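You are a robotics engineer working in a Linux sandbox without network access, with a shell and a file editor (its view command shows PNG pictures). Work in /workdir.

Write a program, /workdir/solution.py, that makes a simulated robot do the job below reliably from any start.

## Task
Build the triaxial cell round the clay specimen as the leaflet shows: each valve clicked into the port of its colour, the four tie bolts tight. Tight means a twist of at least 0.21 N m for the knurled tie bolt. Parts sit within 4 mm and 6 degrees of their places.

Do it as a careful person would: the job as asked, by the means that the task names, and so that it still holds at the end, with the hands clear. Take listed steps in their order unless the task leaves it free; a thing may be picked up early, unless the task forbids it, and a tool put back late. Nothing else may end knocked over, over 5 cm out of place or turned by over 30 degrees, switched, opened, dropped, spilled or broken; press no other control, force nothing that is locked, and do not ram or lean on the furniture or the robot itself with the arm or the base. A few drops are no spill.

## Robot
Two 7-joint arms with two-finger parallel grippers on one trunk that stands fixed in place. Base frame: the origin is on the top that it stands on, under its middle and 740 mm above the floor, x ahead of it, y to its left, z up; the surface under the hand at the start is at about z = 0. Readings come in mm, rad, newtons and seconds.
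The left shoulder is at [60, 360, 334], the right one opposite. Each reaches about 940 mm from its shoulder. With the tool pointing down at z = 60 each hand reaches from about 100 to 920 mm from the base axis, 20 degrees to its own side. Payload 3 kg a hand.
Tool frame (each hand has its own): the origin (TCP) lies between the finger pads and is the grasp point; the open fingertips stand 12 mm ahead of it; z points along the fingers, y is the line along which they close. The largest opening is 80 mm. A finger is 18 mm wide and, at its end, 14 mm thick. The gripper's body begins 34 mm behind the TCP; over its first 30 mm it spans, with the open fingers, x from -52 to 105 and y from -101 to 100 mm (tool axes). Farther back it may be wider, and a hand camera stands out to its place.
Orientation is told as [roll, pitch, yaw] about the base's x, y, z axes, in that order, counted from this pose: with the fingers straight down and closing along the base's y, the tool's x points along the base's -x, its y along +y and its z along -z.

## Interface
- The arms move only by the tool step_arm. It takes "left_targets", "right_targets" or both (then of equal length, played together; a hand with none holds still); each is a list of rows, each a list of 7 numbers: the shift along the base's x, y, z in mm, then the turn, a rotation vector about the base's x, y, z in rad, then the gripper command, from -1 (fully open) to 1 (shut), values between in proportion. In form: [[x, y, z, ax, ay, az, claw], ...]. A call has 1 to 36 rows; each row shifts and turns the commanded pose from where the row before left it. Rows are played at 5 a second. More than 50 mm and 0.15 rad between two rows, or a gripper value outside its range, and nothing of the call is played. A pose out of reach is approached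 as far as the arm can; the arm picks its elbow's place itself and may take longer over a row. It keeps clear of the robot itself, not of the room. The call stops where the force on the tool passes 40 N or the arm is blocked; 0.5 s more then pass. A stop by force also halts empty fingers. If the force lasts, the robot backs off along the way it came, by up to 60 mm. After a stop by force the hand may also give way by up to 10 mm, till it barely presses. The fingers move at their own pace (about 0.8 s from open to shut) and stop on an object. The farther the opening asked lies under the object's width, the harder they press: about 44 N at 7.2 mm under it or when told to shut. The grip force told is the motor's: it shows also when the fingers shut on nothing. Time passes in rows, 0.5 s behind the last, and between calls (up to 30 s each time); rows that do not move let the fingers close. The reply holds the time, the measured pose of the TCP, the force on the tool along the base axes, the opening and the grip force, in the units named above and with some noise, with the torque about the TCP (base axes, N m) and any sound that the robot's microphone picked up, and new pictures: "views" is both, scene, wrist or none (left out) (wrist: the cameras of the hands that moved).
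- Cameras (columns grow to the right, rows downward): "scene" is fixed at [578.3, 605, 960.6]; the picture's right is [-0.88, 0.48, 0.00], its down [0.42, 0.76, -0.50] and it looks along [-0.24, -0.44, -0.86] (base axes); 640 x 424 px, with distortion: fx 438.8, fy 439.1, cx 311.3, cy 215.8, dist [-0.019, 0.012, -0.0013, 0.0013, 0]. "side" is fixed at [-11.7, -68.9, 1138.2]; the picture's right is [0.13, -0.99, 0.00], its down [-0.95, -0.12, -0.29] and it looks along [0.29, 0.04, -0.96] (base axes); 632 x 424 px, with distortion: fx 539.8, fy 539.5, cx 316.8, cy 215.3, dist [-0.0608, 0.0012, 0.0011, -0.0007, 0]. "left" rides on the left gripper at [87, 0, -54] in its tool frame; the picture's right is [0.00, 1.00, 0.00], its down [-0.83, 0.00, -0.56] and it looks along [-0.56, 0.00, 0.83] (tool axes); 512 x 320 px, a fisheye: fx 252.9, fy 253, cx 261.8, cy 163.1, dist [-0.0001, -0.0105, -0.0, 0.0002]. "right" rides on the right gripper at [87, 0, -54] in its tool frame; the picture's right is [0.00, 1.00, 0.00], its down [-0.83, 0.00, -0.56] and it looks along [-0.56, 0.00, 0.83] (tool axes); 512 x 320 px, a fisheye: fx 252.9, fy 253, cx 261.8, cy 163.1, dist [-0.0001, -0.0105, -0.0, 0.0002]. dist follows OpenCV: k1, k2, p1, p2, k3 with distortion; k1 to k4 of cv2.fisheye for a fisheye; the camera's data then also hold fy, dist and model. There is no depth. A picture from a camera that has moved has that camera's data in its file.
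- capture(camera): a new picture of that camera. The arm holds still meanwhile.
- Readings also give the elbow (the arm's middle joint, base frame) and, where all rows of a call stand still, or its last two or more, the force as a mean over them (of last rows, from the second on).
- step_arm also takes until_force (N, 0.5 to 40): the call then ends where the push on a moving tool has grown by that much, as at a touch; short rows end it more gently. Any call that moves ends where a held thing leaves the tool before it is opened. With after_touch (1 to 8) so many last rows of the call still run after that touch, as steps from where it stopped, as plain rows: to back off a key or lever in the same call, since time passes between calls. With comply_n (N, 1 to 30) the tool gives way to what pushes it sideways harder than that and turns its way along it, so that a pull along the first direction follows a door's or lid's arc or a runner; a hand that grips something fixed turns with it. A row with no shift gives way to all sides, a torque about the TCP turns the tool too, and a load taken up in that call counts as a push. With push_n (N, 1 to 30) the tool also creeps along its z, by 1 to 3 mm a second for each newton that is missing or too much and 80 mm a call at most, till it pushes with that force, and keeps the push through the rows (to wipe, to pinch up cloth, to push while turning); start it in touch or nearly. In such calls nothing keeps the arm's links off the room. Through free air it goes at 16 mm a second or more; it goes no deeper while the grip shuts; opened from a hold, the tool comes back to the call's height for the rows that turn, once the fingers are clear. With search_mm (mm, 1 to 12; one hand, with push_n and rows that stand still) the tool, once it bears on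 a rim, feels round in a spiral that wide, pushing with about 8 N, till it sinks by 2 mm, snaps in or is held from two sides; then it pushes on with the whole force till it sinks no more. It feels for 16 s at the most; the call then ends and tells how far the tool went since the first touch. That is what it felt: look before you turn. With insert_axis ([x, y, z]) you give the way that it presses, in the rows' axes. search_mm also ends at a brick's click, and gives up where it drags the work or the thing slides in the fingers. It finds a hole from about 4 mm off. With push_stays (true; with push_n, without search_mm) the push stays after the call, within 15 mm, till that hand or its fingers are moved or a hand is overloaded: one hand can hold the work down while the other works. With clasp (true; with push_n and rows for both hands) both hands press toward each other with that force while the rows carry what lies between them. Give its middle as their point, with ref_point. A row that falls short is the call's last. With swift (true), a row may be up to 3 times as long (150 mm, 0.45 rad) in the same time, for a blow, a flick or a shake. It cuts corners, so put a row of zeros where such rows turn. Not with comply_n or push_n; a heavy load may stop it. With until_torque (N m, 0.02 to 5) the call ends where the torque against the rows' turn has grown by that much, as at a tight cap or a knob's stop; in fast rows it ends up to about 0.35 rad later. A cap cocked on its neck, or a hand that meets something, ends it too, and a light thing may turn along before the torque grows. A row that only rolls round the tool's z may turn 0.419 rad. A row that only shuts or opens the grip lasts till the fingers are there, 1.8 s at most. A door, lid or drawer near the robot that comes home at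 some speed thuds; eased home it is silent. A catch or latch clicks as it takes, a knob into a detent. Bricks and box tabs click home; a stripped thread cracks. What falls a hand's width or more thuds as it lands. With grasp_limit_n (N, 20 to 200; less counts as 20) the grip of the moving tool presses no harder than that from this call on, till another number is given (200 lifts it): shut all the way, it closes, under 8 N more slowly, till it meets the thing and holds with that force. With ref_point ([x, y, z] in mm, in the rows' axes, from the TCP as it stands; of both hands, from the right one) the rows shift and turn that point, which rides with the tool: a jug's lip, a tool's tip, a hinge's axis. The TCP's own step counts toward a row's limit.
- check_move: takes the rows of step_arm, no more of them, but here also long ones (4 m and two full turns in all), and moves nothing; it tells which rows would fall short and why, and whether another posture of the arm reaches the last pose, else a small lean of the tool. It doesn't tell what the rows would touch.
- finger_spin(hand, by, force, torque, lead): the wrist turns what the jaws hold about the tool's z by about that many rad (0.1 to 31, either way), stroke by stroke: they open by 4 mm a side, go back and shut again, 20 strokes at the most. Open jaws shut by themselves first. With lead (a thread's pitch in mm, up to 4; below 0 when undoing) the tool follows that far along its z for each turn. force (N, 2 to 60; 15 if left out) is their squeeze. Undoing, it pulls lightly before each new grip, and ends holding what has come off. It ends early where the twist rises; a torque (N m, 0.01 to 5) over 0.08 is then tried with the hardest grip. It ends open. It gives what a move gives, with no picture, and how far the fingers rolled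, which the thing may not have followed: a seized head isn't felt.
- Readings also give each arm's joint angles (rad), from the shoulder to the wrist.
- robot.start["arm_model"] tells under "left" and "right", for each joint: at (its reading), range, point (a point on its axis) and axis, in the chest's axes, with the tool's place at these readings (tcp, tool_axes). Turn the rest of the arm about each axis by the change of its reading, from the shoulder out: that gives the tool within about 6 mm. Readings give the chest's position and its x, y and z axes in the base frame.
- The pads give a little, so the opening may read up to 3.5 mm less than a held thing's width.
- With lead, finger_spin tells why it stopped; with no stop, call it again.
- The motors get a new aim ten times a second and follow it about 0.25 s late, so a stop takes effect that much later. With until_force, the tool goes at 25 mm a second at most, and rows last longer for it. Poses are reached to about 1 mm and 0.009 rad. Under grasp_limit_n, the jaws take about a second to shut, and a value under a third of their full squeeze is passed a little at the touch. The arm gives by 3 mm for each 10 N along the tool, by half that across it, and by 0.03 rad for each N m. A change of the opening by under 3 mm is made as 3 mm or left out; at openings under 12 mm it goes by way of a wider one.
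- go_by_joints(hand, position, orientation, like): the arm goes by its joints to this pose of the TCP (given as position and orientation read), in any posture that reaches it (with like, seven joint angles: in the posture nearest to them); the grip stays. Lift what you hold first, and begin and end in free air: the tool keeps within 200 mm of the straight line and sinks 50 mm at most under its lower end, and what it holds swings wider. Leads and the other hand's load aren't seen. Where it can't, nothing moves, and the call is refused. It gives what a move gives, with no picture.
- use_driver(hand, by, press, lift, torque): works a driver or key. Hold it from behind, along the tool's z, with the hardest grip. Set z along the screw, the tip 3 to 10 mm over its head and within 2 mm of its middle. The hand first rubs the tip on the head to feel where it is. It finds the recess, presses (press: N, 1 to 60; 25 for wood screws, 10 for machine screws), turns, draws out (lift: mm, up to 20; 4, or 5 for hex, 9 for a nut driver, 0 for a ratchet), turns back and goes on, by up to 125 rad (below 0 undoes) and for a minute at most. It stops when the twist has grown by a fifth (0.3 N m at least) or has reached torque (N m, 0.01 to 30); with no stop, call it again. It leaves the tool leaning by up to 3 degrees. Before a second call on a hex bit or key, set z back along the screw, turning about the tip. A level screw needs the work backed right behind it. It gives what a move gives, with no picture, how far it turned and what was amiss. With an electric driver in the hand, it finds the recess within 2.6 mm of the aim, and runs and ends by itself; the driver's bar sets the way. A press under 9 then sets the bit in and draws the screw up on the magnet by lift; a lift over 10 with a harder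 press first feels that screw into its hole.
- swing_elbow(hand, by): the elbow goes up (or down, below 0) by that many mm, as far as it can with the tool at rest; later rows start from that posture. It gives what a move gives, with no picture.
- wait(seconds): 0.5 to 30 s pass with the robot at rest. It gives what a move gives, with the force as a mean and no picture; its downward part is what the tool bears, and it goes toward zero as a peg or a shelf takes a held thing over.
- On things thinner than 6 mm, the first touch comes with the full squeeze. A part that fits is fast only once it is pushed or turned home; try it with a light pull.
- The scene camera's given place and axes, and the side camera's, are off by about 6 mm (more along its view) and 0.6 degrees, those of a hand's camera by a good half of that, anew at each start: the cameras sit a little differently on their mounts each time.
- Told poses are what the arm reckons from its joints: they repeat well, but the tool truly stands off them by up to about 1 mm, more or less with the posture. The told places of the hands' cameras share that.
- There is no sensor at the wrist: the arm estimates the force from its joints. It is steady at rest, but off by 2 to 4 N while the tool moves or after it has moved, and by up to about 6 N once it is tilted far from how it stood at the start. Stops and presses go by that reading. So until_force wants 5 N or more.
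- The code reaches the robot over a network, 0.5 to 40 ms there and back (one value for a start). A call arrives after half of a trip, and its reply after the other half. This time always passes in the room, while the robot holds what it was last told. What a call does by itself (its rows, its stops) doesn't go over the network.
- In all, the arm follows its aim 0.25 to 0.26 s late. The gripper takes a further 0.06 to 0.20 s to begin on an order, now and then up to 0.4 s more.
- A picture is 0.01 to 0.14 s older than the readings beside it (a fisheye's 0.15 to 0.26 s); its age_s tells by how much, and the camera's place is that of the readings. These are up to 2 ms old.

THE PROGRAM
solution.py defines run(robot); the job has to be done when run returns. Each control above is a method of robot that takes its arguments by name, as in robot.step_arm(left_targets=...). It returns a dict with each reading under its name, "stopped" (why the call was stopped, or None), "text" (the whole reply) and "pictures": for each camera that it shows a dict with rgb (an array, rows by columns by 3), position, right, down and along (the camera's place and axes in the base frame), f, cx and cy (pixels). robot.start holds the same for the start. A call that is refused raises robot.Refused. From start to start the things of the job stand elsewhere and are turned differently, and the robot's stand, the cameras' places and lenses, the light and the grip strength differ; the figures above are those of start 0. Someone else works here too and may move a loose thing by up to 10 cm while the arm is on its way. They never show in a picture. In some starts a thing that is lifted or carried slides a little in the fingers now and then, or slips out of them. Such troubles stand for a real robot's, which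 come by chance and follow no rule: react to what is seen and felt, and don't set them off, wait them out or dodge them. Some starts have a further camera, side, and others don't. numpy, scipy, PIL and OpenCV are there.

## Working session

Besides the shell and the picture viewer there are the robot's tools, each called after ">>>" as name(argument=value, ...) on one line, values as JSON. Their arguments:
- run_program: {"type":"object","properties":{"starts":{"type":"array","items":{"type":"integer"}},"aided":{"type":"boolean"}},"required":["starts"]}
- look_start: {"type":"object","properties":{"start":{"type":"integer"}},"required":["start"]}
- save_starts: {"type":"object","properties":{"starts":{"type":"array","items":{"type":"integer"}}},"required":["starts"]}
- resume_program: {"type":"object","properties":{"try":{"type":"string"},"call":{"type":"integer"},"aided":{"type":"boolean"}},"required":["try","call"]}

Start 0 reads:
clock: 0.0
left_position: [613.2, 122.7, 405.6]
left_orientation: [0.0, -0.002, 0.0]
left_wrist_force: [0.0, 0.0, 0.0]
left_ft_torque: [0.0, 0.0, 0.0]
left_width: 80.0
left_gripper_force: 0.0
left_joint angles: [0.332, 0.127, 0.079, 1.717, -0.012, 1.297, 0.412]
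left_elbow: [172.9, 314.0, 637.1]
right_position: [523.9, -421.2, 396.0]
right_orientation: [0.0, 0.0, 0.0]
right_wrist_force: [0.0, 0.0, 0.0]
right_ft_torque: [0.0, 0.0, 0.0]
right_width: 80.0
right_gripper_force: 0.1
right_joint angles: [-0.138, -0.283, 0.005, 2.211, 0.002, 1.211, -0.133]
right_elbow: [50.9, -358.0, 661.0]
chest position: [-0.0, -0.1, 334.2]
chest axes: [[1.0, 0.0, 0.0], [0.0, 1.0, 0.0], [0.0, 0.0, 1.0]]
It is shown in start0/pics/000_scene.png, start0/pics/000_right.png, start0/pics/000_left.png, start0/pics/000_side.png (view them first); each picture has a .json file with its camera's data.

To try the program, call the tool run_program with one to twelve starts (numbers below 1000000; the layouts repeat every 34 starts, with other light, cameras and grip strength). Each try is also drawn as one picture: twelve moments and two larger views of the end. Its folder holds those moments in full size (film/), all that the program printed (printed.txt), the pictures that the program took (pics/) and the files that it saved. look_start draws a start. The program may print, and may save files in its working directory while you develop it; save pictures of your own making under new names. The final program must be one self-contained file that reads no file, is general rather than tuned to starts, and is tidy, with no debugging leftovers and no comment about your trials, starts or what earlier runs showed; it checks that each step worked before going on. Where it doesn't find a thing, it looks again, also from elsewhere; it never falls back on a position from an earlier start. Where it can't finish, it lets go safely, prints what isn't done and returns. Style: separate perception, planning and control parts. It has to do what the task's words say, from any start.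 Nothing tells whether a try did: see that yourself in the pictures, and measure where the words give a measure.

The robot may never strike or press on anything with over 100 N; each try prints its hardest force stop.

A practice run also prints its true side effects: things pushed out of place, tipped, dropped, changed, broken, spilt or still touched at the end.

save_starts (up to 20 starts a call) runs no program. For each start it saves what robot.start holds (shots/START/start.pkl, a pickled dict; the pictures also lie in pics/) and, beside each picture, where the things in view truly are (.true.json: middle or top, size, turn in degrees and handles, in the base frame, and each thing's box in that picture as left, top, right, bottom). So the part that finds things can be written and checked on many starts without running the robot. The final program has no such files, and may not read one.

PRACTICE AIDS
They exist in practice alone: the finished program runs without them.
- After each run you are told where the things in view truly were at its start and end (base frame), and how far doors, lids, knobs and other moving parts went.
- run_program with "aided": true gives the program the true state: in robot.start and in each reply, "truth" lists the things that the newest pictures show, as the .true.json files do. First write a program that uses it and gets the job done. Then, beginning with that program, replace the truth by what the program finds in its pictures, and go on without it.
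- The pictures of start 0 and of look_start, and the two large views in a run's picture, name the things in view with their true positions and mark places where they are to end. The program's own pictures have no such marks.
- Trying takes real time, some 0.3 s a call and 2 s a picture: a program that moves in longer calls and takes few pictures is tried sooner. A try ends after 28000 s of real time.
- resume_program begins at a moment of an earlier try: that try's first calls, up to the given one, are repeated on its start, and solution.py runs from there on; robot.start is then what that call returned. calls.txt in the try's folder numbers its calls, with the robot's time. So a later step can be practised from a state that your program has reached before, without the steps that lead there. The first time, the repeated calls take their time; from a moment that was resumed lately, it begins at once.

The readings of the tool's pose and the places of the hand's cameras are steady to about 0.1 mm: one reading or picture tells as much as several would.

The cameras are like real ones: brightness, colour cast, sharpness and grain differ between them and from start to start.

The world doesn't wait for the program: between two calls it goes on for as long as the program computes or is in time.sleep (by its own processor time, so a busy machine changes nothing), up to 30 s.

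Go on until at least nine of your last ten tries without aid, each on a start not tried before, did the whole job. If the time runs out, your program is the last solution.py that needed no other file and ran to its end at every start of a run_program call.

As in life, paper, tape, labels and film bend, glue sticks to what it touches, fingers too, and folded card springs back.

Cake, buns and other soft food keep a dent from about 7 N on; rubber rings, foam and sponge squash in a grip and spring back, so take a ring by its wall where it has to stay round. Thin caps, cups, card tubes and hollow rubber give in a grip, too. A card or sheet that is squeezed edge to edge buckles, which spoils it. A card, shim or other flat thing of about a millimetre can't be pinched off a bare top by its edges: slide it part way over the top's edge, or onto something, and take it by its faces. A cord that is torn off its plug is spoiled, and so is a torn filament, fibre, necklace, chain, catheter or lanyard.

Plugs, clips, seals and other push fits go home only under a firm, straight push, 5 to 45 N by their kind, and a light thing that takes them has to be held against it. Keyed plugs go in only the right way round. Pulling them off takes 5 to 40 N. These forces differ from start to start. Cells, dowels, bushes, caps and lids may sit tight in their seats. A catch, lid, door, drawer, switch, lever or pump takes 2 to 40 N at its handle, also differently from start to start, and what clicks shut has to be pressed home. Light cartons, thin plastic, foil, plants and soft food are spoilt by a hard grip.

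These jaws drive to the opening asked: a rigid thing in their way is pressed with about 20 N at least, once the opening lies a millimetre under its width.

```bash
cd /workdir; ls -laR . | head -60; nproc; free -g; python3 -c "import cv2, numpy, scipy; print(cv2.__version__, numpy.__version__, scipy.__version__)"
```

```text
.:
total 16
drwxr-xr-x  4 agent agent 4096 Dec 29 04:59 .
drwxr-xr-x 22 root  root  4096 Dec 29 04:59 ..
drwxr-xr-x  2 agent agent 4096 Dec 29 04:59 pics
drwxr-xr-x  3 agent agent 4096 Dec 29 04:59 start0

./pics:
total 8
drwxr-xr-x 2 agent agent 4096 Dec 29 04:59 .
drwxr-xr-x 4 agent agent 4096 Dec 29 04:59 ..

./start0:
total 12
drwxr-xr-x 3 agent agent 4096 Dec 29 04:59 .
drwxr-xr-x 4 agent agent 4096 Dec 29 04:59 ..
drwxr-xr-x 2 agent agent 4096 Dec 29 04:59 pics

./start0/pics:
total 1244
drwxr-xr-x 2 agent agent   4096 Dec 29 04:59 .
drwxr-xr-x 3 agent agent   4096 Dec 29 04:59 ..
-rw-r--r-- 1 agent agent    269 Jan  1  1970 000_left.json
-rw-r--r-- 1 agent agent 248593 Jan  1  1970 000_left.png
-rw-r--r-- 1 agent agent    270 Jan  1  1970 000_right.json
-rw-r--r-- 1 agent agent 234094 Jan  1  1970 000_right.png
-rw-r--r-- 1 agent agent    270 Jan  1  1970 000_scene.json
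-rw-r--r-- 1 agent agent 374305 Jan  1  1970 000_scene.png
-rw-r--r-- 1 agent agent    274 Jan  1  1970 000_side.json
-rw-r--r-- 1 agent agent 383152 Jan  1  1970 000_side.png
2
               total        used        free      shared  buff/cache   available
Mem:               3           0           3           0           0           3
Swap:              0           0           0
4.12.0 2.3.5 1.16.1
```

View /workdir/start0/pics/000_scene.png

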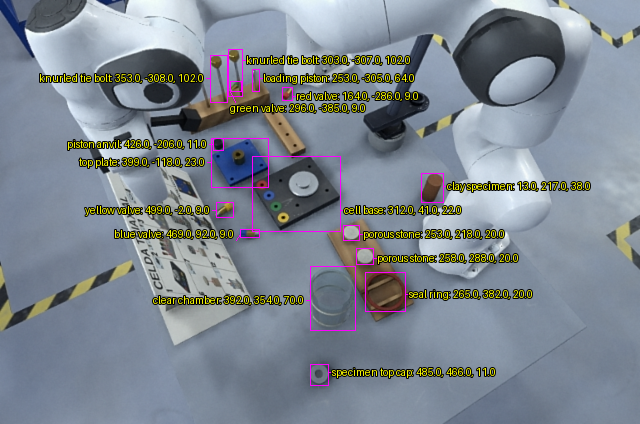

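View /workdir/start0/pics/000_side.png

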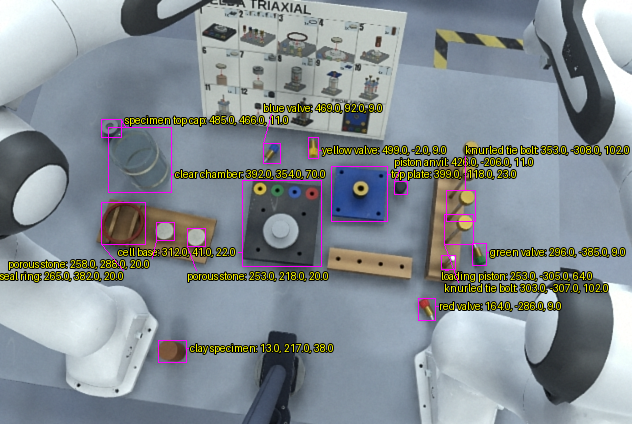

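View /workdir/start0/pics/000_left.png

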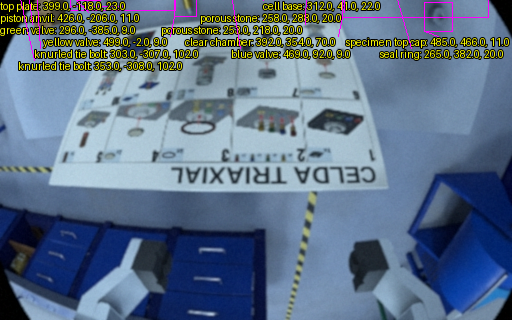

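View /workdir/start0/pics/000_right.png

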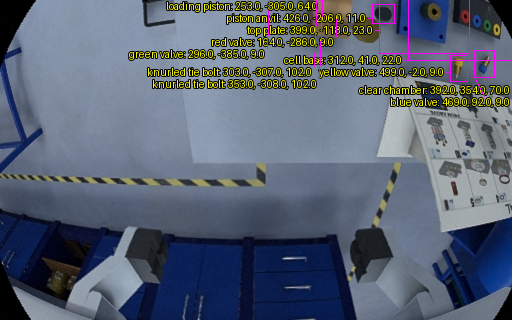

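>>> save_starts(starts=[0,1,2,3,4,5,6,7,8,9,10,11,12,13,14,15,16,17,18,19])

```text
shots/0: start.pkl, pics/000_scene.true.json, pics/000_right.true.json, pics/000_left.true.json, pics/000_side.true.json
shots/1: start.pkl, pics/000_scene.true.json, pics/000_right.true.json, pics/000_left.true.json, pics/000_side.true.json
shots/2: start.pkl, pics/000_scene.true.json, pics/000_right.true.json, pics/000_left.true.json, pics/000_side.true.json
shots/3: start.pkl, pics/000_scene.true.json, pics/000_right.true.json, pics/000_left.true.json, pics/000_side.true.json
shots/4: start.pkl, pics/000_scene.true.json, pics/000_right.true.json, pics/000_left.true.json, pics/000_side.true.json
shots/5: start.pkl, pics/000_scene.true.json, pics/000_right.true.json, pics/000_left.true.json, pics/000_side.true.json
shots/6: start.pkl, pics/000_scene.true.json, pics/000_right.true.json, pics/000_left.true.json, pics/000_side.true.json
shots/7: start.pkl, pics/000_scene.true.json, pics/000_right.true.json, pics/000_left.true.json, pics/000_side.true.json
shots/8: start.pkl, pics/000_scene.true.json, pics/000_right.true.json, pics/000_left.true.json, pics/000_side.true.json
shots/9: start.pkl, pics/000_scene.true.json, pics/000_right.true.json, pics/000_left.true.json, pics/000_side.true.json
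shots/10: start.pkl, pics/000_scene.true.json, pics/000_right.true.json, pics/000_left.true.json, pics/000_side.true.json
shots/11: start.pkl, pics/000_scene.true.json, pics/000_right.true.json, pics/000_left.true.json, pics/000_side.true.json
shots/12: start.pkl, pics/000_scene.true.json, pics/000_right.true.json, pics/000_left.true.json, pics/000_side.true.json
shots/13: start.pkl, pics/000_scene.true.json, pics/000_right.true.json, pics/000_left.true.json, pics/000_side.true.json
shots/14: start.pkl, pics/000_scene.true.json, pics/000_right.true.json, pics/000_left.true.json, pics/000_side.true.json
shots/15: start.pkl, pics/000_scene.true.json, pics/000_right.true.json, pics/000_left.true.json, pics/000_side.true.json
shots/16: start.pkl, pics/000_scene.true.json, pics/000_right.true.json, pics/000_left.true.json, pics/000_side.true.json
shots/17: start.pkl, pics/000_scene.true.json, pics/000_right.true.json, pics/000_left.true.json, pics/000_side.true.json
shots/18: start.pkl, pics/000_scene.true.json, pics/000_right.true.json, pics/000_left.true.json, pics/000_side.true.json
shots/19: start.pkl, pics/000_scene.true.json, pics/000_right.true.json, pics/000_left.true.json, pics/000_side.true.json
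```

```bash
cd /workdir; cat start0/pics/*.json; ls -R shots | head -40
```

```text
{"position": [527.1, 122.7, 459.6], "right": [0.0005, 1.0, -0.0001], "down": [0.8262, -0.0003, 0.5634], "along": [0.5634, -0.0004, -0.8262], "f": 252.9, "cx": 261.8, "cy": 163.1, "fy": 253.0, "dist": [-0.0001, -0.0105, -0.0, 0.0002], "model": "fisheye", "age_s": 0.189}{"position": [437.2, -421.3, 448.6], "right": [-0.0003, 1.0, -0.0011], "down": [0.8267, 0.0009, 0.5627], "along": [0.5627, -0.0007, -0.8267], "f": 252.9, "cx": 261.8, "cy": 163.1, "fy": 253.0, "dist": [-0.0001, -0.0105, -0.0, 0.0002], "model": "fisheye", "age_s": 0.172}{"position": [578.3, 605.0, 960.6], "right": [-0.8753, 0.4836, 0.0], "down": [0.418, 0.7565, -0.503], "along": [-0.2432, -0.4403, -0.8643], "f": 438.8, "cx": 311.3, "cy": 215.8, "fy": 439.1, "dist": [-0.019, 0.012, -0.0013, 0.0013, 0], "model": "radial", "age_s": 0.041}{"position": [-11.7, -68.9, 1138.2], "right": [0.1279, -0.9918, 0.0], "down": [-0.949, -0.1224, -0.2907], "along": [0.2883, 0.0372, -0.9568], "f": 539.8, "cx": 316.8, "cy": 215.3, "fy": 539.5, "dist": [-0.0608, 0.0012, 0.0011, -0.0007, 0], "model": "radial", "age_s": 0.041}shots:
0
1
10
11
12
13
14
15
16
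17
18
19
2
3
4
5
6
7
8
9

shots/0:
pics
start.pkl

shots/0/pics:
000_left.json
000_left.png
000_left.true.json
000_right.json
000_right.png
000_right.true.json
000_scene.json
000_scene.png
000_scene.true.json
000_side.json
000_side.png
000_side.true.json
```

```bash
cd /workdir; cat shots/0/pics/000_side.true.json; echo; python3 -c "
import pickle
s=pickle.load(open('shots/0/start.pkl','rb'))
for k,v in s.items():
    if k=='pictures':
        for c,p in v.items(): print(c,{a:(b if a!='rgb' else b.shape) for a,b in p.items()})
    else: print(k,v)
"
```

```text
{"time_s": 0.0, "things": [{"name": "cell base", "centre": [312.0, 41.0, 22.0], "size": [150.0, 176.0, 44.0], "yaw": 92.0, "tilt": 0, "foot_top_z": [0.0, 44.0], "box": [242, 180, 321, 266]}, {"name": "porous stone", "centre": [258.0, 288.0, 20.0], "size": [38.0, 38.0, 6.0], "yaw": -94.0, "tilt": 0, "foot_top_z": [17.0, 24.0], "box": [156, 222, 174, 240]}, {"name": "porous stone", "centre": [253.0, 218.0, 20.0], "size": [38.0, 38.0, 6.0], "yaw": -94.0, "tilt": 0, "foot_top_z": [17.0, 24.0], "box": [187, 228, 205, 246]}, {"name": "clay specimen", "centre": [13.0, 217.0, 38.0], "size": [38.0, 38.0, 76.0], "yaw": 38.0, "tilt": 0, "foot_top_z": [0.0, 76.0], "box": [158, 340, 186, 362]}, {"name": "specimen top cap", "centre": [485.0, 466.0, 11.0], "size": [38.0, 38.0, 21.0], "yaw": -168.0, "tilt": 0, "foot_top_z": [0.0, 21.0], "box": [101, 119, 121, 137]}, {"name": "seal ring", "centre": [265.0, 382.0, 20.0], "size": [93.0, 93.0, 5.0], "yaw": -94.0, "tilt": 0, "foot_top_z": [17.0, 22.0], "box": [101, 202, 145, 244]}, {"name": "clear chamber", "centre": [392.0, 354.0, 70.0], "size": [92.0, 92.0, 140.0], "yaw": -70.0, "tilt": 0, "foot_top_z": [0.0, 140.0], "box": [108, 127, 171, 192]}, {"name": "top plate", "centre": [399.0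, -118.0, 23.0], "size": [114.0, 114.0, 46.0], "yaw": -88.0, "tilt": 0, "foot_top_z": [0.0, 46.0], "box": [331, 166, 387, 221]}, {"name": "loading piston", "centre": [253.0, -305.0, 64.0], "size": [12.0, 12.0, 115.0], "yaw": -92.0, "tilt": 0, "foot_top_z": [6.0, 121.0], "box": [441, 255, 455, 269]}, {"name": "piston anvil", "centre": [426.0, -206.0, 11.0], "size": [26.0, 26.0, 22.0], "yaw": -95.0, "tilt": 0, "foot_top_z": [0.0, 22.0], "box": [394, 181, 407, 194]}, {"name": "red valve", "centre": [164.0, -286.0, 9.0], "size": [20.0, 20.0, 47.0], "yaw": -72.0, "tilt": 85, "foot_top_z": [-5.0, 23.0], "box": [418, 298, 435, 320]}, {"name": "blue valve", "centre": [469.0, 92.0, 9.0], "size": [20.0, 20.0, 47.0], "yaw": 80.0, "tilt": 85, "foot_top_z": [-5.0, 23.0], "box": [263, 143, 280, 163]}, {"name": "green valve", "centre": [296.0, -385.0, 9.0], "size": [20.0, 20.0, 47.0], "yaw": -49.0, "tilt": 85, "foot_top_z": [-5.0, 23.0], "box": [472, 243, 486, 265]}, {"name": "yellow valve", "centre": [499.0, -2.0, 9.0], "size": [20.0, 20.0, 47.0], "yaw": -63.0, "tilt": 85, "foot_top_z": [-5.0, 23.0], "box": [308, 137, 318, 158]}, {"name": "knurled tie bolt", "centre": [303.0, -307.0, 102.0], "size": [28.0, 28.0, 191.0], "yaw": -92.0, "tilt": 0, "foot_top_z": [6.0, 197.0], "box": [444, 214, 473, 244]}, {"name": "knurled tie bolt", "centre": [353.0, -308.0, 102.0], "size": [28.0, 28.0, 191.0], "yaw": -92.0, "tilt": 0, "foot_top_z": [6.0, 197.0], "box": [446, 190, 475, 221]}]}
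stopped None
text clock: 0.0
left_position: [613.2, 122.7, 405.6]
left_orientation: [0.0, -0.002, 0.0]
left_wrist_force: [0.0, 0.0, 0.0]
left_ft_torque: [0.0, 0.0, 0.0]
left_width: 80.0
left_gripper_force: 0.0
left_joint angles: [0.332, 0.127, 0.079, 1.717, -0.012, 1.297, 0.412]
left_elbow: [172.9, 314.0, 637.1]
right_position: [523.9, -421.2, 396.0]
right_orientation: [0.0, 0.0, 0.0]
right_wrist_force: [0.0, 0.0, 0.0]
right_ft_torque: [0.0, 0.0, 0.0]
right_width: 80.0
right_gripper_force: 0.1
right_joint angles: [-0.138, -0.283, 0.005, 2.211, 0.002, 1.211, -0.133]
right_elbow: [50.9, -358.0, 661.0]
chest position: [-0.0, -0.1, 334.2]
chest axes: [[1.0, 0.0, 0.0], [0.0, 1.0, 0.0], [0.0, 0.0, 1.0]]
clock 0.0
left_position [613.2, 122.7, 405.6]
left_orientation [0.0, -0.002, 0.0]
left_wrist_force [0.0, 0.0, 0.0]
left_ft_torque [0.0, 0.0, 0.0]
left_width 80.0
left_gripper_force 0.0
left_joint angles [0.332, 0.127, 0.079, 1.717, -0.012, 1.297, 0.412]
left_elbow [172.9, 314.0, 637.1]
right_position [523.9, -421.2, 396.0]
right_orientation [0.0, 0.0, 0.0]
right_wrist_force [0.0, 0.0, 0.0]
right_ft_torque [0.0, 0.0, 0.0]
right_width 80.0
right_gripper_force 0.1
right_joint angles [-0.138, -0.283, 0.005, 2.211, 0.002, 1.211, -0.133]
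right_elbow [50.9, -358.0, 661.0]
chest position [-0.0, -0.1, 334.2]
chest axes [[1.0, 0.0, 0.0], [0.0, 1.0, 0.0], [0.0, 0.0, 1.0]]
scene {'position': array([578.3, 605. , 960.6]), 'right': array([-0.8753,  0.4836,  0.    ]), 'down': array([ 0.418 ,  0.7565, -0.503 ]), 'along': array([-0.2432, -0.4403, -0.8643]), 'f': 438.8, 'cx': 311.3, 'cy': 215.8, 'fy': 439.1, 'dist': array([-0.019 ,  0.012 , -0.0013,  0.0013,  0.    ]), 'model': 'radial', 'age_s': 0.041, 'rgb': (424, 640, 3)}
right {'position': array([ 437.2, -421.3,  448.6]), 'right': array([-3.0e-04,  1.0e+00, -1.1e-03]), 'down': array([0.8267, 0.0009, 0.5627]), 'along': array([ 5.627e-01, -7.000e-04, -8.267e-01]), 'f': 252.9, 'cx': 261.8, 'cy': 163.1, 'fy': 253.0, 'dist': array([-0.0001, -0.0105, -0.    ,  0.0002]), 'model': 'fisheye', 'age_s': 0.172, 'rgb': (320, 512, 3)}
left {'position': array([527.1, 122.7, 459.6]), 'right': array([ 5.e-04,  1.e+00, -1.e-04]), 'down': array([ 8.262e-01, -3.000e-04,  5.634e-01]), 'along': array([ 5.634e-01, -4.000e-04, -8.262e-01]), 'f': 252.9, 'cx': 261.8, 'cy': 163.1, 'fy': 253.0, 'dist': array([-0.0001, -0.0105, -0.    ,  0.0002]), 'model': 'fisheye', 'age_s': 0.189, 'rgb': (320, 512, 3)}
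side {'position': array([ -11.7,  -68.9, 1138.2]), 'right': array([ 0.1279, -0.9918,  0.    ]), 'down': array([-0.949 , -0.1224, -0.2907]), 'along': array([ 0.2883,  0.0372, -0.9568]), 'f': 539.8, 'cx': 316.8, 'cy': 215.3, 'fy': 539.5, 'dist': array([-0.0608,  0.0012,  0.0011, -0.0007,  0.    ]), 'model': 'radial', 'age_s': 0.041, 'rgb': (424, 632, 3)}
arm_model {'left': {'at': [0.33126, 0.12758, 0.07924, 1.71723, -0.01152, 1.29643, 0.4126], 'range': [[-2.86234, 2.86234], [-1.72788, 1.72788], [-2.86234, 2.86234], [0.10472, 3.03687], [-2.86234, 2.86234], [-0.57596, 3.12414], [-3.64774, 2.07694]], 'point': [[60.0, 360.0, 0.0], [60.0, 360.0, 0.0], [98.0, 346.9, 313.5], [173.0, 314.2, 303.0], [532.5, 157.8, 278.6], [532.5, 157.8, 278.6], [613.2, 122.6, 171.7]], 'axis': [[0.0, 0.0, -1.0], [0.3252, 0.9457, 0.0], [-0.1204, 0.0414, -0.9919], [0.3984, 0.9171, -0.0101], [-0.882, 0.3861, 0.2703], [0.4013, 0.9159, 0.0011], [-0.0011, -0.0007, 1.0]], 'slides': [False, False, False, False, False, False, False], 'tcp': [613.3, 122.6, 71.7], 'tool_axes': [[-1.0, 0.0004, -0.0011], [0.0004, 1.0, 0.0007], [0.0011, 0.0007, -1.0]]}, 'right': {'at': [-0.13736, -0.28222, 0.00541, 2.21186, 0.0014, 1.21196, -0.13299], 'range': [[-2.86234, 2.86234], [-1.72788, 1.72788], [-2.86234, 2.86234], [0.10472, 3.03687], [-2.86234, 2.86234], [-0.57596, 3.12414], [-3.64774, 2.07694]], 'point': [[60.0, -360.0, 0.0], [60.0, -360.0, 0.0], [-27.2, -347.9, 303.5], [51.4, -358.3, 326.5], [436.5, -409.6, 268.9], [436.5, -409.6, 268.9], [523.7, -421.3, 161.9]], 'axis': [[0.0, 0.0, 1.0], [0.1369, 0.9906, 0.0], [-0.2759, 0.0381, 0.9604], [0.1317, 0.9913, -0.0015], [0.9281, -0.1239, -0.3512], [0.1322, 0.9912, -0.0002], [0.0001, -0.0002, -1.0]], 'slides': [False, False, False, False, False, False, False], 'tcp': [523.7,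 -421.3, 61.9], 'tool_axes': [[-1.0, -0.0003, -0.0001], [-0.0003, 1.0, -0.0002], [0.0001, -0.0002, -1.0]]}}
```

>>> save_starts(starts=[20,21,22,23,24,25,26,27,28,29,30,31,32,33])

```text
shots/20: start.pkl, pics/000_scene.true.json, pics/000_right.true.json, pics/000_left.true.json, pics/000_side.true.json
shots/21: start.pkl, pics/000_scene.true.json, pics/000_right.true.json, pics/000_left.true.json, pics/000_side.true.json
shots/22: start.pkl, pics/000_scene.true.json, pics/000_right.true.json, pics/000_left.true.json, pics/000_side.true.json
shots/23: start.pkl, pics/000_scene.true.json, pics/000_right.true.json, pics/000_left.true.json, pics/000_side.true.json
shots/24: start.pkl, pics/000_scene.true.json, pics/000_right.true.json, pics/000_left.true.json, pics/000_side.true.json
shots/25: start.pkl, pics/000_scene.true.json, pics/000_right.true.json, pics/000_left.true.json, pics/000_side.true.json
shots/26: start.pkl, pics/000_scene.true.json, pics/000_right.true.json, pics/000_left.true.json, pics/000_side.true.json
shots/27: start.pkl, pics/000_scene.true.json, pics/000_right.true.json, pics/000_left.true.json, pics/000_side.true.json
shots/28: start.pkl, pics/000_scene.true.json, pics/000_right.true.json, pics/000_left.true.json, pics/000_side.true.json
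shots/29: start.pkl, pics/000_scene.true.json, pics/000_right.true.json, pics/000_left.true.json, pics/000_side.true.json
shots/30: start.pkl, pics/000_scene.true.json, pics/000_right.true.json, pics/000_left.true.json, pics/000_side.true.json
shots/31: start.pkl, pics/000_scene.true.json, pics/000_right.true.json, pics/000_left.true.json, pics/000_side.true.json
shots/32: start.pkl, pics/000_scene.true.json, pics/000_right.true.json, pics/000_left.true.json, pics/000_side.true.json
shots/33: start.pkl, pics/000_scene.true.json, pics/000_right.true.json, pics/000_left.true.json, pics/000_side.true.json
```

```bash
cd /workdir; mkdir -p dev tmp; cat > dev/mont.py <<'E'
import pickle, numpy as np, cv2, sys
def load(i): return pickle.load(open(f'/workdir/shots/{i}/start.pkl','rb'))
if __name__=='__main__':
    for g,rng in enumerate([range(0,9),range(9,18),range(18,27),range(27,34)]):
        for cam in ['scene','side']:
            ims=[]
            for i in rng:
                s=load(i); im=s['pictures'][cam]['rgb'][:,:,::-1].copy()
                im=cv2.resize(im,(640,424)); cv2.putText(im,str(i),(5,25),0,0.9,(0,0,255),2); ims.append(im)
            while len(ims)<9: ims.append(np.zeros_like(ims[0]))
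            cv2.imwrite(f'tmp/m_{cam}_{g}.jpg',np.vstack([np.hstack(ims[k*3:k*3+3]) for k in range(3)]),[1,90])
    for i in range(34):
        s=load(i)
        print(i,list(s['pictures']),[ (c,p['rgb'].shape[:2],np.round(p['position']).tolist(),p['f']) for c,p in s['pictures'].items() if c in('scene','side')], s['left_position'],s['right_position'], s['chest position'])
E
python3 dev/mont.py
```

```text
0 ['scene', 'right', 'left', 'side'] [('scene', (424, 640), [578.0, 605.0, 961.0], 438.8), ('side', (424, 632), [-12.0, -69.0, 1138.0], 539.8)] [613.2, 122.7, 405.6] [523.9, -421.2, 396.0] [-0.0, -0.1, 334.2]
1 ['scene', 'right', 'left', 'side'] [('scene', (424, 640), [777.0, 699.0, 750.0], 513.7), ('side', (424, 632), [-28.0, 15.0, 1075.0], 430.5)] [491.9, 248.4, 387.2] [475.3, -242.2, 349.4] [0.1, -0.2, 334.1]
2 ['scene', 'right', 'left', 'side'] [('scene', (424, 640), [118.0, -753.0, 698.0], 492.2), ('side', (424, 632), [135.0, -99.0, 1091.0], 533.5)] [593.2, 89.9, 336.9] [519.4, -424.9, 340.4] [-0.2, 0.2, 333.9]
3 ['scene', 'right', 'left', 'side'] [('scene', (424, 640), [405.0, 625.0, 797.0], 490.3), ('side', (424, 632), [5.0, -696.0, 797.0], 525.9)] [557.2, 56.3, 347.5] [426.1, -363.0, 354.8] [-0.1, 0.0, 334.0]
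4 ['scene', 'right', 'left', 'side'] [('scene', (424, 640), [-133.0, -261.0, 981.0], 327.2), ('side', (424, 632), [160.0, -6.0, 1505.0], 449.2)] [540.5, 379.4, 395.0] [620.4, -100.9, 337.9] [-0.2, -0.2, 333.9]
5 ['scene', 'right', 'left', 'side'] [('scene', (424, 640), [71.0, -698.0, 745.0], 469.7), ('side', (424, 632), [81.0, -13.0, 1121.0], 501.2)] [513.4, 145.8, 357.3] [423.3, -341.5, 378.2] [0.0, -0.1, 334.0]
6 ['scene', 'right', 'left', 'side'] [('scene', (424, 640), [438.0, 851.0, 873.0], 497.8), ('side', (424, 632), [51.0, 35.0, 1201.0], 470.2)] [621.4, 288.4, 316.6] [694.5, -360.0, 316.7] [-0.1, 0.1, 334.0]
7 ['scene', 'right', 'left', 'side'] [('scene', (424, 640), [73.0, 988.0, 721.0], 462.7), ('side', (424, 632), [39.0, -32.0, 1196.0], 459.1)] [541.8, 288.8, 330.9] [694.2, -360.3, 330.6] [0.0, -0.1, 334.2]
8 ['scene', 'right', 'left', 'side'] [('scene', (424, 640), [851.0, 269.0, 684.0], 445.6), ('side', (424, 632), [18.0, -39.0, 1066.0], 513.1)] [485.1, -1.9, 363.7] [378.3, -482.3, 336.1] [-0.1, 0.1, 334.0]
9 ['scene', 'right', 'left', 'side'] [('scene', (424, 640), [276.0, 871.0, 785.0], 372.9), ('side', (424, 632), [-211.0, 1352.0, 1268.0], 539.8)] [533.3, 343.2, 362.7] [547.7, -141.6, 341.3] [-0.3, -0.1, 334.0]
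10 ['scene', 'right', 'left', 'side'] [('scene', (424, 640), [842.0, -578.0, 692.0], 513.4), ('side', (424, 632), [42.0, -187.0, 1132.0], 434.3)] [546.0, 10.7, 378.4] [446.0, -440.2, 374.8] [0.1, 0.0, 333.8]
11 ['scene', 'right', 'left', 'side'] [('scene', (424, 640), [968.0, 605.0, 706.0], 477.9), ('side', (424, 632), [25.0, 15.0, 1114.0], 422.6)] [490.2, 327.5, 404.8] [656.4, -188.3, 319.7] [-0.1, -0.2, 334.0]
12 ['scene', 'right', 'left', 'side'] [('scene', (424, 640), [102.0, -737.0, 724.0], 404.5), ('side', (424, 632), [16.0, 65.0, 1072.0], 539.8)] [663.4, 121.1, 312.2] [434.4, -298.1, 365.7] [-0.1, 0.0, 334.1]
13 ['scene', 'right', 'left', 'side'] [('scene', (424, 640), [99.0, 762.0, 848.0], 409.3), ('side', (424, 632), [78.0, -76.0, 1122.0], 539.8)] [525.5, 218.1, 351.2] [494.2, -224.7, 389.3] [-0.0, 0.1, 334.0]
14 ['scene', 'right', 'left', 'side'] [('scene', (424, 640), [199.0, 1119.0, 1043.0], 565.2), ('side', (424, 632), [-10.0, -112.0, 1078.0], 338.9)] [541.6, 253.8, 394.0] [556.5, -226.3, 315.3] [0.2, -0.2, 333.9]
15 ['scene', 'right', 'left', 'side'] [('scene', (424, 640), [-278.0, -351.0, 880.0], 466.2), ('side', (424, 632), [170.0, 28.0, 1181.0], 388.5)] [547.6, 272.3, 384.5] [538.4, -173.8, 355.6] [-0.1, -0.1, 334.1]
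16 ['scene', 'right', 'left', 'side'] [('scene', (424, 640), [1234.0, 294.0, 1118.0], 565.2), ('side', (424, 632), [-115.0, -107.0, 1418.0], 539.8)] [504.5, 108.6, 398.3] [570.3, -335.4, 391.8] [0.2, -0.0, 334.0]
17 ['scene', 'right', 'left', 'side'] [('scene', (424, 640), [453.0, 852.0, 970.0], 420.0), ('side', (424, 632), [61.0, -55.0, 1177.0], 539.8)] [632.0, 278.2, 359.2] [545.0, -236.0, 412.6] [-0.1, 0.1, 333.9]
18 ['scene', 'right', 'left', 'side'] [('scene', (424, 640), [414.0, 778.0, 964.0], 422.2), ('side', (424, 632), [-55.0, 62.0, 1139.0], 376.5)] [594.7, 346.2, 370.5] [623.5, -243.3, 393.6] [0.1, -0.0, 334.0]
19 ['scene', 'right', 'left', 'side'] [('scene', (424, 640), [231.0, 762.0, 768.0], 393.2), ('side', (424, 632), [10.0, -61.0, 1109.0], 539.8)] [484.6, -22.2, 367.1] [327.4, -403.4, 391.4] [0.2, -0.0, 334.0]
20 ['scene', 'right', 'left', 'side'] [('scene', (424, 640), [1072.0, -1046.0, 874.0], 565.2), ('side', (424, 632), [-81.0, 318.0, 1035.0], 479.4)] [648.1, -4.3, 319.9] [338.1, -518.0, 408.2] [0.1, -0.0, 333.9]
21 ['scene', 'right', 'left', 'side'] [('scene', (424, 640), [88.0, -721.0, 746.0], 509.8), ('side', (424, 632), [-30.0, -18.0, 1091.0], 539.8)] [566.4, 28.0, 329.0] [410.1, -393.8, 415.0] [0.1, 0.1, 333.8]
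22 ['scene', 'right', 'left', 'side'] [('scene', (424, 640), [482.0, 693.0, 921.0], 458.4), ('side', (424, 632), [36.0, -16.0, 1103.0], 365.3)] [582.6, 308.4, 337.3] [499.7, -120.6, 380.0] [-0.1, 0.1, 334.0]
23 ['scene', 'right', 'left', 'side'] [('scene', (424, 640), [1384.0, 580.0, 1295.0], 565.2), ('side', (424, 632), [-34.0, -64.0, 1053.0], 539.8)] [517.4, -48.2, 382.1] [416.4, -432.6, 347.6] [0.0, -0.2, 333.9]
24 ['scene', 'right', 'left', 'side'] [('scene', (424, 640), [625.0, 952.0, 774.0], 440.4), ('side', (424, 632), [65.0, -22.0, 1152.0], 447.6)] [582.0, 269.2, 357.8] [595.9, -229.3, 374.1] [0.0, -0.0, 333.8]
25 ['scene', 'right', 'left', 'side'] [('scene', (424, 640), [-33.0, -903.0, 653.0], 471.7), ('side', (424, 632), [93.0, -120.0, 1092.0], 520.7)] [580.6, -92.9, 337.7] [408.8, -559.0, 355.0] [-0.2, -0.1, 334.0]
26 ['scene', 'right', 'left', 'side'] [('scene', (424, 640), [470.0, 953.0, 704.0], 446.7), ('side', (424, 632), [-30.0, -56.0, 1101.0], 390.3)] [580.1, 236.9, 380.6] [623.4, -203.7, 331.8] [-0.1, -0.0, 334.1]
27 ['scene', 'right', 'left', 'side'] [('scene', (424, 640), [426.0, 839.0, 775.0], 409.5), ('side', (424, 632), [71.0, -56.0, 1083.0], 371.1)] [496.2, 278.1, 368.8] [504.0, -104.5, 371.8] [-0.1, -0.1, 334.0]
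28 ['scene', 'right', 'left', 'side'] [('scene', (424, 640), [323.0, 871.0, 666.0], 425.6), ('side', (424, 632), [81.0, -56.0, 1135.0], 528.8)] [554.8, 74.8, 347.3] [477.2, -368.8, 400.4] [0.0, 0.0, 333.8]
29 ['scene', 'right', 'left', 'side'] [('scene', (424, 640), [-95.0, -10.0, 888.0], 269.4), ('side', (424, 632), [82.0, -6.0, 1168.0], 479.2)] [511.7, 51.9, 335.6] [483.7, -454.2, 379.2] [-0.0, -0.2, 334.0]
30 ['scene', 'right', 'left', 'side'] [('scene', (424, 640), [215.0, -717.0, 646.0], 465.6), ('side', (424, 632), [2.0, -31.0, 1110.0], 429.3)] [537.1, 342.7, 394.6] [537.3, -138.6, 310.0] [0.0, 0.0, 333.9]
31 ['scene', 'right', 'left', 'side'] [('scene', (424, 640), [956.0, 482.0, 1235.0], 565.2), ('side', (424, 632), [47.0, 960.0, 422.0], 463.3)] [498.4, 194.1, 366.9] [551.0, -282.5, 385.5] [0.2, -0.0, 333.9]
32 ['scene', 'right', 'left', 'side'] [('scene', (424, 640), [69.0, 780.0, 872.0], 420.5), ('side', (424, 632), [117.0, -78.0, 1093.0], 474.6)] [512.7, 182.6, 333.4] [663.3, -196.0, 382.8] [-0.0, 0.1, 334.1]
33 ['scene', 'right', 'left', 'side'] [('scene', (424, 640), [392.0, 1066.0, 1222.0], 565.2), ('side', (424, 632), [-29.0, -188.0, 1178.0], 405.7)] [494.8, 179.0, 341.5] [588.5, -357.4, 369.8] [-0.0, 0.0, 333.9]
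```

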